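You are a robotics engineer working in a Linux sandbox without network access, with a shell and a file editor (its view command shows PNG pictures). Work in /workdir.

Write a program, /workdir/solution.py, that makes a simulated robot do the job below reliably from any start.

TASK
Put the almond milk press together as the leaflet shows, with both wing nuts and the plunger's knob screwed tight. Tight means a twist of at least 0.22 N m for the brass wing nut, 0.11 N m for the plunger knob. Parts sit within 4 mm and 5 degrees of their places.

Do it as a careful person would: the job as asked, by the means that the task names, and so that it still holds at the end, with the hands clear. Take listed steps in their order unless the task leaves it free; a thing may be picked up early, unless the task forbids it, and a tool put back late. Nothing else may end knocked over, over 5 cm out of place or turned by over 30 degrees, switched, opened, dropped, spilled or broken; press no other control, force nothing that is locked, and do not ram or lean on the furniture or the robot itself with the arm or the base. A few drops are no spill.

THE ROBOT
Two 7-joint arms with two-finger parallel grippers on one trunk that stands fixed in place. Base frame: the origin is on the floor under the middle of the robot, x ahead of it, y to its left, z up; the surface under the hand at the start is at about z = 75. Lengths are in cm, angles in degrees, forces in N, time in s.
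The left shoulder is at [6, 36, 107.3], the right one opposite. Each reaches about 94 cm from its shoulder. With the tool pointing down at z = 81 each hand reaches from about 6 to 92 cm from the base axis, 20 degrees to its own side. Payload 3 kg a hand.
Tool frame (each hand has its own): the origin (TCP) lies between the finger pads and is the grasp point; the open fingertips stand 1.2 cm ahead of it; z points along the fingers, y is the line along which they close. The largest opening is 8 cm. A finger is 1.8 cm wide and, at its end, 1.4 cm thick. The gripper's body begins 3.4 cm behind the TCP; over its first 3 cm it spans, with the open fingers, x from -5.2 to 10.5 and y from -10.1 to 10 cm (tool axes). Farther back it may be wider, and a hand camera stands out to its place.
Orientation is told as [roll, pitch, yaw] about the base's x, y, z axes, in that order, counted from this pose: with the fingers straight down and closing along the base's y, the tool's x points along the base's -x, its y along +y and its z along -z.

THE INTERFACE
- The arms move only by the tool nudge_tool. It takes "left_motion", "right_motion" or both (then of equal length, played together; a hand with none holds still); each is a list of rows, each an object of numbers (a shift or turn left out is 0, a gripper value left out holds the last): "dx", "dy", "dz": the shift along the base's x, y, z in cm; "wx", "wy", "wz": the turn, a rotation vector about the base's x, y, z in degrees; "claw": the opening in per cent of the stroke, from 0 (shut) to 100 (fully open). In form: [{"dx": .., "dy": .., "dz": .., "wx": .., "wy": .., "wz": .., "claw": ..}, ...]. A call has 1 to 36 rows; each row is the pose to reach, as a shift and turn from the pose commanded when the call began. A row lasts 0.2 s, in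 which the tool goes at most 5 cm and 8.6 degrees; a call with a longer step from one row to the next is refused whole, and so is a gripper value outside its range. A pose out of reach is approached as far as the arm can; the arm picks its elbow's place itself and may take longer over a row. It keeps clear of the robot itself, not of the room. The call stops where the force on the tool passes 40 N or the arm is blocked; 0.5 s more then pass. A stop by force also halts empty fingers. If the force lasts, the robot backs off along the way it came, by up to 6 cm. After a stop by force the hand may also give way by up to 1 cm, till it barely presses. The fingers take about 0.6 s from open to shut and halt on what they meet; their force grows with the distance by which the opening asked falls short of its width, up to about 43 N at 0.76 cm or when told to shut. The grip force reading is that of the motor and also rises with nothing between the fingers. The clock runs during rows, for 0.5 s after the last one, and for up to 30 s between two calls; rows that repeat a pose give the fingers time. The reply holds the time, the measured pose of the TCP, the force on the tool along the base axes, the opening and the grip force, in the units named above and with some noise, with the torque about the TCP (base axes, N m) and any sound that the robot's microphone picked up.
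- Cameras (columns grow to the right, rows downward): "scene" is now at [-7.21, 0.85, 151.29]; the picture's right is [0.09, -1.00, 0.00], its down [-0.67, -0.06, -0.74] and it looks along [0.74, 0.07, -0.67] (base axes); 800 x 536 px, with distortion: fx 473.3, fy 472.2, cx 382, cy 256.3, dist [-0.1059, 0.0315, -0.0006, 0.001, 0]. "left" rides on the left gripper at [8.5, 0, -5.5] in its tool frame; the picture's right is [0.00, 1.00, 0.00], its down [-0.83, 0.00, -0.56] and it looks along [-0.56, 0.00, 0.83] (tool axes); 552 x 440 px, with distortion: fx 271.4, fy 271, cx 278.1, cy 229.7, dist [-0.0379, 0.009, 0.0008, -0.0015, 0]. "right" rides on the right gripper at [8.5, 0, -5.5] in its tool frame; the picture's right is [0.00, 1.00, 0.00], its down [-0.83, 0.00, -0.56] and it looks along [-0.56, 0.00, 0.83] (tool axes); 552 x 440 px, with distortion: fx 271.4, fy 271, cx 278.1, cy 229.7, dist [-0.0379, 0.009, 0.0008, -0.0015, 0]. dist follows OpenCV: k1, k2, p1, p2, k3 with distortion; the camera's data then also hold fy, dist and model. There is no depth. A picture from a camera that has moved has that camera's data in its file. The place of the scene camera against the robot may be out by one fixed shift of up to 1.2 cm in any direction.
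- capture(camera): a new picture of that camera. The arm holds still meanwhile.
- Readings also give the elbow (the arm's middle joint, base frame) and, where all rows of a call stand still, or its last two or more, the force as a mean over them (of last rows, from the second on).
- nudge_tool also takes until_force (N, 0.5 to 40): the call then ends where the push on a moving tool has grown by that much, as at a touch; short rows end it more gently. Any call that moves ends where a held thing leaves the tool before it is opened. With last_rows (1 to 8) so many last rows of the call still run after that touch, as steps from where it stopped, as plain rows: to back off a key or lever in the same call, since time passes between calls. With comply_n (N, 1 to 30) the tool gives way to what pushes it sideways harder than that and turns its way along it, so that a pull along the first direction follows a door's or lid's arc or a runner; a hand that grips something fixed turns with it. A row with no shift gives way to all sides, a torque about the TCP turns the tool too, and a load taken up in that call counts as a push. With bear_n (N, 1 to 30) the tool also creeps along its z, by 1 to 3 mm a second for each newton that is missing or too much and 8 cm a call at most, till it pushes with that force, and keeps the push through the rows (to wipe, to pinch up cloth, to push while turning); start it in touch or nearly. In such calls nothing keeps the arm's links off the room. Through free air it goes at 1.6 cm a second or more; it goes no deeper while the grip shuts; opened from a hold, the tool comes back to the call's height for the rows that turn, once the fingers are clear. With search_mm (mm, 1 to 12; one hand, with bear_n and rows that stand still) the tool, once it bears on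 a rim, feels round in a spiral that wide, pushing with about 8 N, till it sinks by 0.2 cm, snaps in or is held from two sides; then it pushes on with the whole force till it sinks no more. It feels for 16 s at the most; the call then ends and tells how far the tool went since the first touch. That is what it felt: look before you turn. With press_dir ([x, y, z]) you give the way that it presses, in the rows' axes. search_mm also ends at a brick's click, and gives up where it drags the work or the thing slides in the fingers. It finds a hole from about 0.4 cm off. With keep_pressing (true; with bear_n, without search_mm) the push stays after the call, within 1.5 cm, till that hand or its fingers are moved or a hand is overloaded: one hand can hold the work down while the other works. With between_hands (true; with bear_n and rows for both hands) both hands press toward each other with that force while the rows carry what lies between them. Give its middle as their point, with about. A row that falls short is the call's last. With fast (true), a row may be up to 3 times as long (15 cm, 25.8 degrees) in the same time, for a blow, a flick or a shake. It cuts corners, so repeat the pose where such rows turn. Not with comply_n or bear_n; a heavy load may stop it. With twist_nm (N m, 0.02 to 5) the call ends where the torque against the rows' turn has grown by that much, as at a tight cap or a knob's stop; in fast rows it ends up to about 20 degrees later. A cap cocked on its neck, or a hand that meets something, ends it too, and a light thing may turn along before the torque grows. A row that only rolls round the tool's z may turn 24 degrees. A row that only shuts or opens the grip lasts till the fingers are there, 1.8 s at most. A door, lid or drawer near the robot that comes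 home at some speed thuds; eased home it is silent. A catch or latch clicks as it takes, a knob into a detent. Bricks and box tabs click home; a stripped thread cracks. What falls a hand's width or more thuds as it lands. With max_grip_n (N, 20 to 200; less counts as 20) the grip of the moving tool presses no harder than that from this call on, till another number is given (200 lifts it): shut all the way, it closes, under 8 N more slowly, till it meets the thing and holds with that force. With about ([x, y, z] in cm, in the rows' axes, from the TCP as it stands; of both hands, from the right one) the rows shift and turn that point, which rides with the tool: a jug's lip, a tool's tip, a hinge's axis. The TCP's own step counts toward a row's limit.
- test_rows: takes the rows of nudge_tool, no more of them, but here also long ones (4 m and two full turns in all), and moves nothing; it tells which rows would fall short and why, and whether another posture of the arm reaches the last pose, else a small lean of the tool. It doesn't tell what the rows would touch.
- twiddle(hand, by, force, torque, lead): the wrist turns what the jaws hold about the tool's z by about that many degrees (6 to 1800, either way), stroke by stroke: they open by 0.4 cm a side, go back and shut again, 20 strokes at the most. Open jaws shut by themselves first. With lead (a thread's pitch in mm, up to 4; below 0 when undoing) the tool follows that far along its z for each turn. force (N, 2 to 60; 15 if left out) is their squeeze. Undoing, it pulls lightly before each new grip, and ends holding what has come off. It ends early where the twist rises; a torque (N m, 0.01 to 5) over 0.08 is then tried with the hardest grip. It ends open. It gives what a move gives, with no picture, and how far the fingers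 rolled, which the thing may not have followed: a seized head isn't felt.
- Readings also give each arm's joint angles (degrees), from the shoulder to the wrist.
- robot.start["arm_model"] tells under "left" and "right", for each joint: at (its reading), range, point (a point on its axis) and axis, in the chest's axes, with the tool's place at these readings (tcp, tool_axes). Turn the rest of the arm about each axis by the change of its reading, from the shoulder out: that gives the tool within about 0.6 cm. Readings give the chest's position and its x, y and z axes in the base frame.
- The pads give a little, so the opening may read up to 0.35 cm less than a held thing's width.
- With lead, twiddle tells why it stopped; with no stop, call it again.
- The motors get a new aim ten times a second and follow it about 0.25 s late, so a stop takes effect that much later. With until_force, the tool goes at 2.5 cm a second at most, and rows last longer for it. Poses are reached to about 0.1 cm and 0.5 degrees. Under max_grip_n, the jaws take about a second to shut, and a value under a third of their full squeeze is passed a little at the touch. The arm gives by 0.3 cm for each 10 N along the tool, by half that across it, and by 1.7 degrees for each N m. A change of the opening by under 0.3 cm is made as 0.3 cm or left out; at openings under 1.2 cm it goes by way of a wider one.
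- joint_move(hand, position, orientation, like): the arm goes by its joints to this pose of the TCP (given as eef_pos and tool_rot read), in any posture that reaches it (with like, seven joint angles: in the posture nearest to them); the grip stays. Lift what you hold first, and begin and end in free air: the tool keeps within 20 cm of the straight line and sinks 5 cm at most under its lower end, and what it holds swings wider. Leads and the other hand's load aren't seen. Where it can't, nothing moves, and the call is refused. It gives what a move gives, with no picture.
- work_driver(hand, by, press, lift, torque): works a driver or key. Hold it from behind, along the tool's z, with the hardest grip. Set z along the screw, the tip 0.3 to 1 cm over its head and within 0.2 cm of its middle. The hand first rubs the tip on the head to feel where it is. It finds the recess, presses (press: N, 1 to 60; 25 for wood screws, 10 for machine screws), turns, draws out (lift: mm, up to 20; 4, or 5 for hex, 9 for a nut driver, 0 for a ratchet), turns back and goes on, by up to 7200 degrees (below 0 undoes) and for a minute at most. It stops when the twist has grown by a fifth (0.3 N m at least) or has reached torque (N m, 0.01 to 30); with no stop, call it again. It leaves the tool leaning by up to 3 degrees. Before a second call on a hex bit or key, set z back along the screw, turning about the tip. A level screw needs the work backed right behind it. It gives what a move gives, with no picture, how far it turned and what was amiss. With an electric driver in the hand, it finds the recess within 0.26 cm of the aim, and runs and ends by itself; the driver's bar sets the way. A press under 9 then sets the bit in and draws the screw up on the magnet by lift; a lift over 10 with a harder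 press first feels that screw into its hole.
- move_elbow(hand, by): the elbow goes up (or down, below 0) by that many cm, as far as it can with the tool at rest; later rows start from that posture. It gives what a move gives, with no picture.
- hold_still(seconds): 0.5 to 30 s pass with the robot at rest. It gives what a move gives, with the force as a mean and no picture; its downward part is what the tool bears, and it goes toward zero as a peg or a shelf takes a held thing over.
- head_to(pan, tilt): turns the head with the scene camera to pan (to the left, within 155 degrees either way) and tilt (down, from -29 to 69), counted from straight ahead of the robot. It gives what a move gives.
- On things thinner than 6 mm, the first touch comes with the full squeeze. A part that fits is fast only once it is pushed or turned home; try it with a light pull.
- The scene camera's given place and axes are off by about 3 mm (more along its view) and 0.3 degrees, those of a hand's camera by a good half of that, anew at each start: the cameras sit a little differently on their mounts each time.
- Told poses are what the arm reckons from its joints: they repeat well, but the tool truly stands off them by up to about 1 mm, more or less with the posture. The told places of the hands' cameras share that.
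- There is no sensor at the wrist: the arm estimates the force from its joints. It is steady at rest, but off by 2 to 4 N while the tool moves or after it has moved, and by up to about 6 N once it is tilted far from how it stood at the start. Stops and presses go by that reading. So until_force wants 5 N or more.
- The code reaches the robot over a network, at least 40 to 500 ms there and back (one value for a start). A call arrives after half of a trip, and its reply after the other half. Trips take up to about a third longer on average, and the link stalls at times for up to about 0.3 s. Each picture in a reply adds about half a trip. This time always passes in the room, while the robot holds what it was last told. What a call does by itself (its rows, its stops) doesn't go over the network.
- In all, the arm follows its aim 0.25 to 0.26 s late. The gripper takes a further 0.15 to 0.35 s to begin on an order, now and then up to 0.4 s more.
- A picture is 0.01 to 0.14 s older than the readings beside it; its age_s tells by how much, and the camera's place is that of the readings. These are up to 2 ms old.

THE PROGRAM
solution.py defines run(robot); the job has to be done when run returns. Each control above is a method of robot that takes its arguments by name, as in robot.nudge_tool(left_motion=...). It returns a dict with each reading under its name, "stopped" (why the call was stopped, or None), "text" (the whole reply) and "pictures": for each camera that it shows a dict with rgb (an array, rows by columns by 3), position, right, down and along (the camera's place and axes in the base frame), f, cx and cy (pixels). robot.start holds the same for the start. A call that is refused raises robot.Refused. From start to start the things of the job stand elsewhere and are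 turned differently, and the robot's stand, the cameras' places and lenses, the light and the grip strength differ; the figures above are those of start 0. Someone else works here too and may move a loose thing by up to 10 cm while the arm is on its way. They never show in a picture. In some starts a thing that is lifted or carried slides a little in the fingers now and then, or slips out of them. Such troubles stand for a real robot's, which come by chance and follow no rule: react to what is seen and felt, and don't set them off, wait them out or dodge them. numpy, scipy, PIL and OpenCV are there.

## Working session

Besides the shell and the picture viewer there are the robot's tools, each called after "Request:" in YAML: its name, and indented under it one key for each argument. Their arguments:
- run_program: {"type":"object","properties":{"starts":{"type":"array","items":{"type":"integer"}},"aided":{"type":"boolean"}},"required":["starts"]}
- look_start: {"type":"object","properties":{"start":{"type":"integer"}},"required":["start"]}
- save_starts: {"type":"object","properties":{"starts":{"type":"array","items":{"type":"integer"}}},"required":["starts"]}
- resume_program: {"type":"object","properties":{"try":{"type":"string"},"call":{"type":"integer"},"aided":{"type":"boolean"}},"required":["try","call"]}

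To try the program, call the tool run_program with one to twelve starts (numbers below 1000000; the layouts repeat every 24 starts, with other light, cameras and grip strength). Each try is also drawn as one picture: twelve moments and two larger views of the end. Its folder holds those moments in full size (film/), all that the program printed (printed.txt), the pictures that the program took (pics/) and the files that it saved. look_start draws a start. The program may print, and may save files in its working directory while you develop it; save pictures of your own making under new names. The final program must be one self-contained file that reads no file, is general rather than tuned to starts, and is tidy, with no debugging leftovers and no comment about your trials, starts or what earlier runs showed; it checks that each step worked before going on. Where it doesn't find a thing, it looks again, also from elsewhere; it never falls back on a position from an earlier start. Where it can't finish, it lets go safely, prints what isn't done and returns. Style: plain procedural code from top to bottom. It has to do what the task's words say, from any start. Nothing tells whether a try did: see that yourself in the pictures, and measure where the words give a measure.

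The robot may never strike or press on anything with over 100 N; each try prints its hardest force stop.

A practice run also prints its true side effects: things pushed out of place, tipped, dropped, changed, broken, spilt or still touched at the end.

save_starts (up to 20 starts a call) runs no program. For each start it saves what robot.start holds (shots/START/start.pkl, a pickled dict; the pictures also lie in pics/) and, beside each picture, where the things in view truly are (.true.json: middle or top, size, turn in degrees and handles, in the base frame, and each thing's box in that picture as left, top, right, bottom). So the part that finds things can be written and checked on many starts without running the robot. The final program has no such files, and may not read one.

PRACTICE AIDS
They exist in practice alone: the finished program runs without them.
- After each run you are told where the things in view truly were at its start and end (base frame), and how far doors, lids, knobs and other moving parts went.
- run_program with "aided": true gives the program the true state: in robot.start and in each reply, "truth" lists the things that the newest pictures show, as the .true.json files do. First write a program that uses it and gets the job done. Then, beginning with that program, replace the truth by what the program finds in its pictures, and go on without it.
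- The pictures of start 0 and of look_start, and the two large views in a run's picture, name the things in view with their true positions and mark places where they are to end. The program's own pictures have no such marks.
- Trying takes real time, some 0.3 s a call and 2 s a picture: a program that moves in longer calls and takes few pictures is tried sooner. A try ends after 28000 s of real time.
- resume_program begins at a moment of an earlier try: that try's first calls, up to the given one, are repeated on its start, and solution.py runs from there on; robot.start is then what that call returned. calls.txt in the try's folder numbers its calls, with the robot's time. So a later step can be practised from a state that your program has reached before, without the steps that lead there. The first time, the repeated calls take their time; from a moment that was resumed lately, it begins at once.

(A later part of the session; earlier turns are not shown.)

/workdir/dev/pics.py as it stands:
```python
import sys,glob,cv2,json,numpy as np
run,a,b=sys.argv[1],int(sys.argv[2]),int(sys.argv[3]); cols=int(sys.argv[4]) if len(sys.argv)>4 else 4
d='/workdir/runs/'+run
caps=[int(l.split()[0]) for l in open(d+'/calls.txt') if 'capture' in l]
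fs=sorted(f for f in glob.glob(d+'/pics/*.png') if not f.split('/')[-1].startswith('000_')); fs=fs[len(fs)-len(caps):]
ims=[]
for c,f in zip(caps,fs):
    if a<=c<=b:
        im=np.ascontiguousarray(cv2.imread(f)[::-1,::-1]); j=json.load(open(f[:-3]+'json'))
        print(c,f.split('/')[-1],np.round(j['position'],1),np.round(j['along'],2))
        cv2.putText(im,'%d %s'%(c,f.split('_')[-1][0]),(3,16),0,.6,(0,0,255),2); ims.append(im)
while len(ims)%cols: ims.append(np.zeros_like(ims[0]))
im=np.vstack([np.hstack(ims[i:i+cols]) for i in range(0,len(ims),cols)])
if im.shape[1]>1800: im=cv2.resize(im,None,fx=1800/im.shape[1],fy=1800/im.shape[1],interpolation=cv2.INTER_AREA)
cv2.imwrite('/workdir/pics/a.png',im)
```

```bash
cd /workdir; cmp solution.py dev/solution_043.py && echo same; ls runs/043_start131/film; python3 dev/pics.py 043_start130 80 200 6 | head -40
```

```text
same
00_0s.png
01_66s.png
02_92s.png
03_141s.png
04_207s.png
05_259s.png
06_363s.png
07_452s.png
08_620s.png
09_854s.png
10_948s.png
11_1104s.png
86 102_left.png [59.6 26.7 87. ] [ 0.51 -0.24 -0.83]
88 104_left.png [ 69.5  -1.4 104.1] [ 0.41  0.38 -0.83]
91 108_left.png [69.6 -1.5 89.2] [ 0.41  0.39 -0.82]
98 116_left.png [69.6 -1.6 88.5] [ 0.41  0.39 -0.83]
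100 118_left.png [ 52.3  -0.6 103.5] [ 0.53  0.16 -0.83]
102 121_left.png [52.4 -0.8 86.3] [ 0.53  0.16 -0.83]
105 124_left.png [ 45.9  -7.3 113.5] [ 0.57  0.   -0.82]
108 127_left.png [ 45.9  10.7 113.6] [ 0.56  0.   -0.83]
110 130_left.png [ 54.1   4.6 113.4] [ 0.55  0.16 -0.82]
112 132_left.png [54.1  4.6 86.1] [ 0.55  0.15 -0.82]
119 140_left.png [54.   4.6 86.1] [ 0.55  0.15 -0.82]
121 142_left.png [ 71.6  11.9 104.2] [ 0.27 -0.5  -0.82]
124 146_left.png [71.6 12.  87.5] [ 0.28 -0.5  -0.82]
131 153_left.png [71.5 11.9 89.7] [ 0.28 -0.5  -0.82]
134 157_left.png [ 66.9 -11.  103. ] [-0.61  0.03 -0.79]
136 159_left.png [ 67.  -11.   91.3] [-0.61  0.02 -0.79]
143 167_left.png [ 66.5 -10.1  91.4] [-0.61 -0.04 -0.79]
151 176_right.png [ 43.9 -23.2 113.5] [ 0.56 -0.   -0.83]
154 179_right.png [ 43.8  -5.3 113.5] [ 0.56  0.   -0.83]
160 186_left.png [ 43.4  42.1 113.5] [ 0.57 -0.   -0.82]
161 187_right.png [ 43.4 -14.1 113.5] [ 0.56  0.   -0.83]
163 189_left.png [ 63.4  42.1 113.6] [ 0.56 -0.   -0.83]
164 190_right.png [ 63.4 -13.9 113.6] [ 0.57  0.   -0.82]
166 192_left.png [ 63.6  14.2 113.4] [ 0.56  0.   -0.83]
167 193_right.png [ 63.6 -41.8 113.4] [ 0.56  0.   -0.83]
169 195_left.png [ 43.6  13.8 113.6] [ 0.56  0.   -0.83]
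170 196_right.png [ 43.5 -42.  113.5] [ 0.56  0.   -0.83]
175 202_right.png [ 74.6 -53.6 104.5] [ 0.56  0.   -0.83]
178 205_right.png [ 76.3 -42.4 104.5] [ 0.56  0.   -0.83]
181 208_right.png [ 71.8 -55.4 113.4] [ 0.56 -0.   -0.83]
184 212_right.png [ 74.2 -39.4 113.4] [ 0.56  0.   -0.83]
190 218_left.png [ 43.5  42.1 113.5] [ 0.56 -0.   -0.83]
191 219_right.png [ 43.6 -14.  113.6] [ 0.56  0.   -0.83]
193 221_left.png [ 63.5  41.9 113.4] [ 0.57  0.   -0.82]
194 222_right.png [ 63.4 -14.  113.7] [ 0.56  0.   -0.83]
196 225_left.png [ 63.5  14.1 113.6] [ 0.56 -0.   -0.83]
197 226_right.png [ 63.5 -42.  113.4] [ 0.56 -0.   -0.83]
199 228_left.png [ 43.6  13.9 113.4] [ 0.56  0.   -0.83]
200 229_right.png [ 43.7 -41.9 113.4] [ 0.56 -0.   -0.83]
```

View /workdir/pics/a.png

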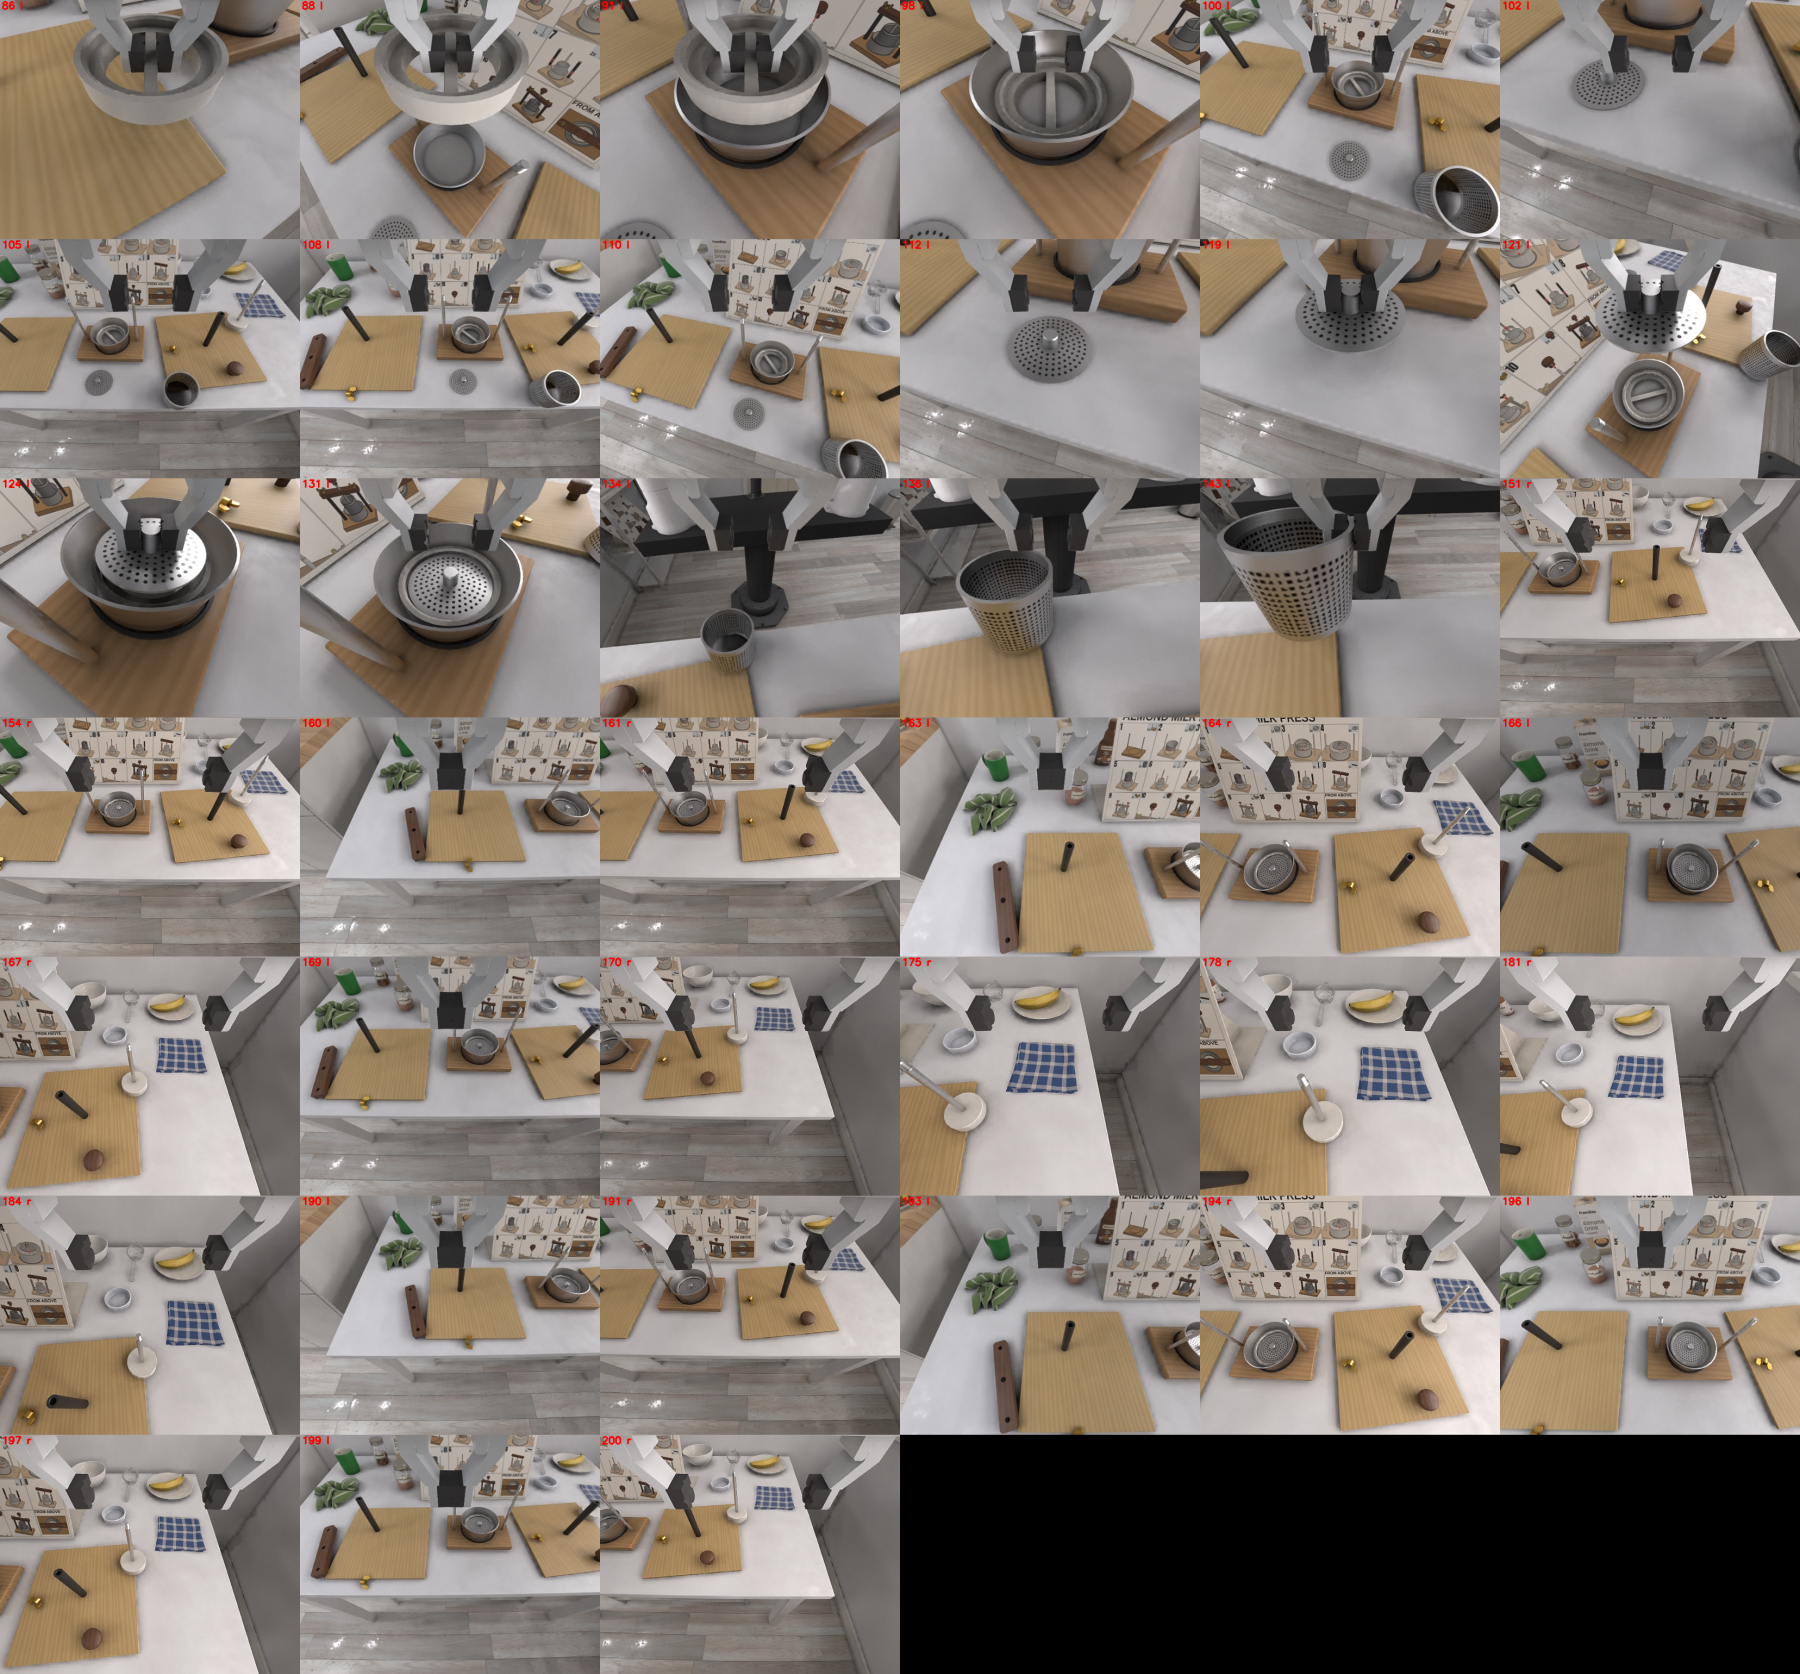

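```bash
cd /workdir; sed -n '141,150p' runs/043_start130/calls.txt; python3 - <<'E'
from PIL import Image, ImageDraw
import glob
print(Image.open('runs/043_start131/film.png').size, Image.open(glob.glob('runs/043_start131/film/11_*')[0]).size)
ims=[]
for s in range(131,142):
    f=sorted(glob.glob(f'runs/043_start{s}/pics/*.png'))[-1]
    g=glob.glob(f'runs/043_start{s}/film/11_*')[0]
    im=Image.open(g).convert('RGB'); im=im.resize((600,int(600*im.size[1]/im.size[0]))); ImageDraw.Draw(im).text((5,20),str(s),fill='red'); ims.append(im)
w,h=ims[0].size
S=Image.new('RGB',(3*w,4*h))
for i,im in enumerate(ims): S.paste(im,(i%3*w,i//3*h))
S.save('pics/b.png')
E
```

```text
141 227.4 s nudge_tool
142 229.0 s nudge_tool
143 229.1 s capture
144 230.6 s nudge_tool
145 232.6 s hold_still
146 237.6 s nudge_tool
147 239.6 s nudge_tool
148 240.3 s nudge_tool
149 243.1 s nudge_tool
150 243.8 s nudge_tool
(1280, 1000) (640, 400)
```

View /workdir/pics/b.png

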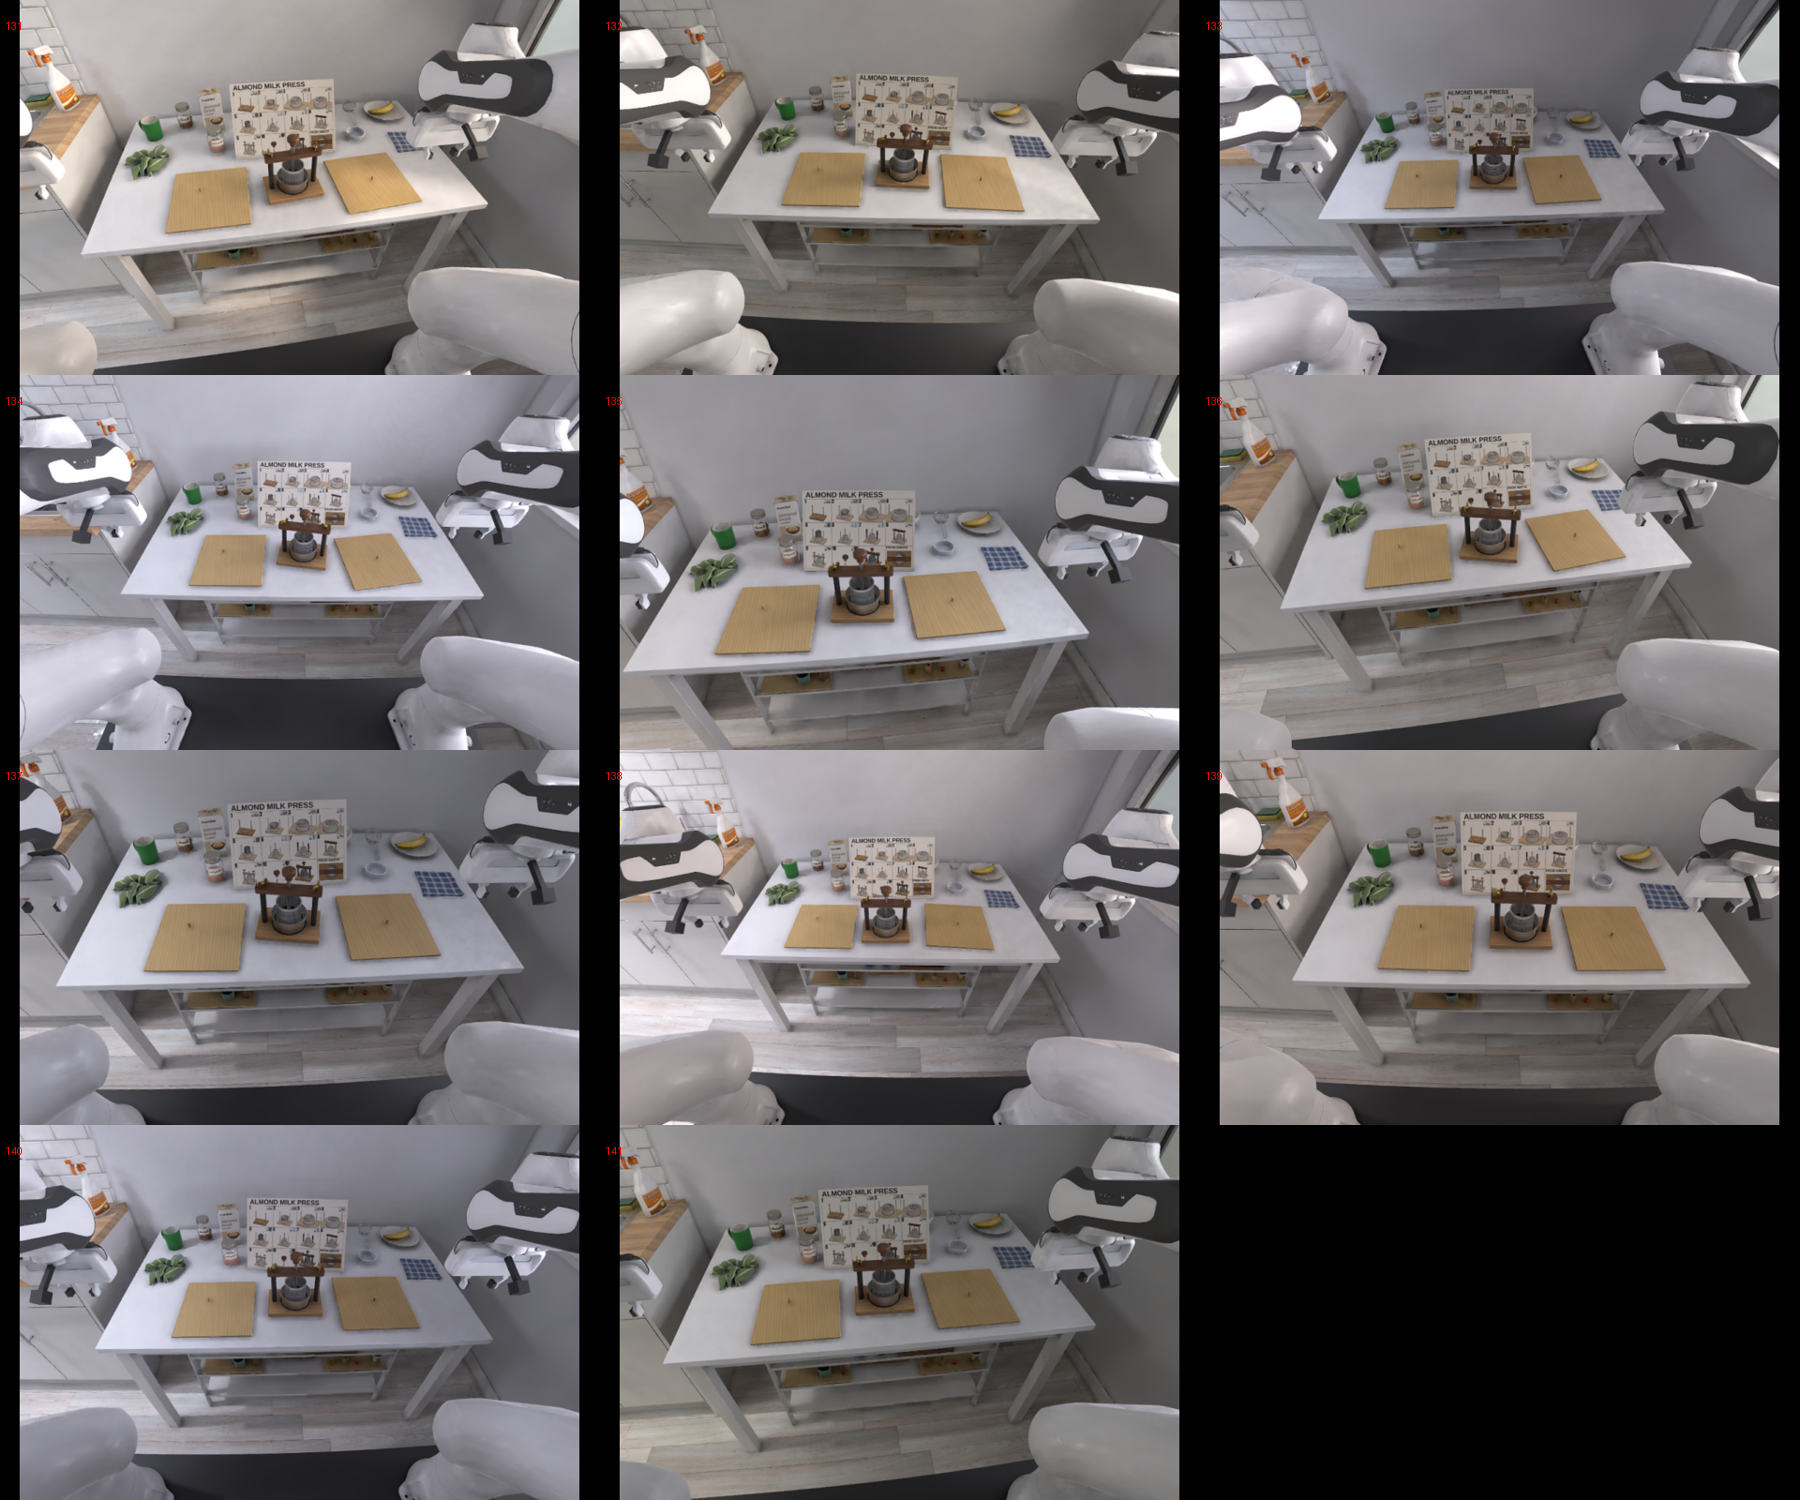

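```bash
cd /workdir; for s in $(seq 130 141); do echo -n "$s: slips $(grep -c hold_still runs/043_start$s/calls.txt) [$(grep hold_still runs/043_start$s/calls.txt | cut -d' ' -f1 | tr '\n' ' ')] joint $(grep -c joint_move runs/043_start$s/calls.txt) pics $(grep -c capture runs/043_start$s/calls.txt)"; echo; done; python3 dev/pics.py 043_start134 1 1039 12 | awk '{print $1}' | tr '\n' ' '
```

```text
130: slips 3 [27 69 145 ] joint 0 pics 99
131: slips 0 [] joint 1 pics 83
132: slips 0 [] joint 0 pics 95
133: slips 0 [] joint 0 pics 85
134: slips 7 [27 147 265 448 583 697 926 ] joint 2 pics 210
135: slips 0 [] joint 0 pics 84
136: slips 1 [392 ] joint 0 pics 83
137: slips 3 [208 254 552 ] joint 0 pics 106
138: slips 0 [] joint 1 pics 89
139: slips 0 [] joint 0 pics 84
140: slips 0 [] joint 0 pics 84
141: slips 1 [521 ] joint 0 pics 83
2 3 5 6 8 9 11 12 16 18 25 30 33 35 37 44 46 49 56 62 64 71 73 76 83 89 91 98 100 103 109 114 116 123 125 128 135 137 139 145 150 153 159 160 162 163 165 166 168 169 173 175 182 185 188 196 198 200 207 209 212 220 228 230 237 239 242 250 252 254 256 263 268 271 273 275 282 284 287 296 298 300 307 310 313 321 325 419 423 425 432 439 446 451 454 456 458 465 467 470 477 480 571 573 575 581 586 589 595 596 598 599 601 602 604 605 609 611 613 620 623 626 631 634 641 644 651 654 668 670 672 679 686 688 695 701 704 710 711 713 714 716 717 719 720 724 726 732 735 741 742 744 745 747 748 750 751 755 757 763 766 772 773 775 776 778 779 781 782 786 788 795 798 801 805 809 816 819 826 829 836 839 843 855 857 864 866 869 874 877 881 884 891 894 907 910 913 915 917 924 934 937 939 941 948 950 953 960 963 1037 
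```

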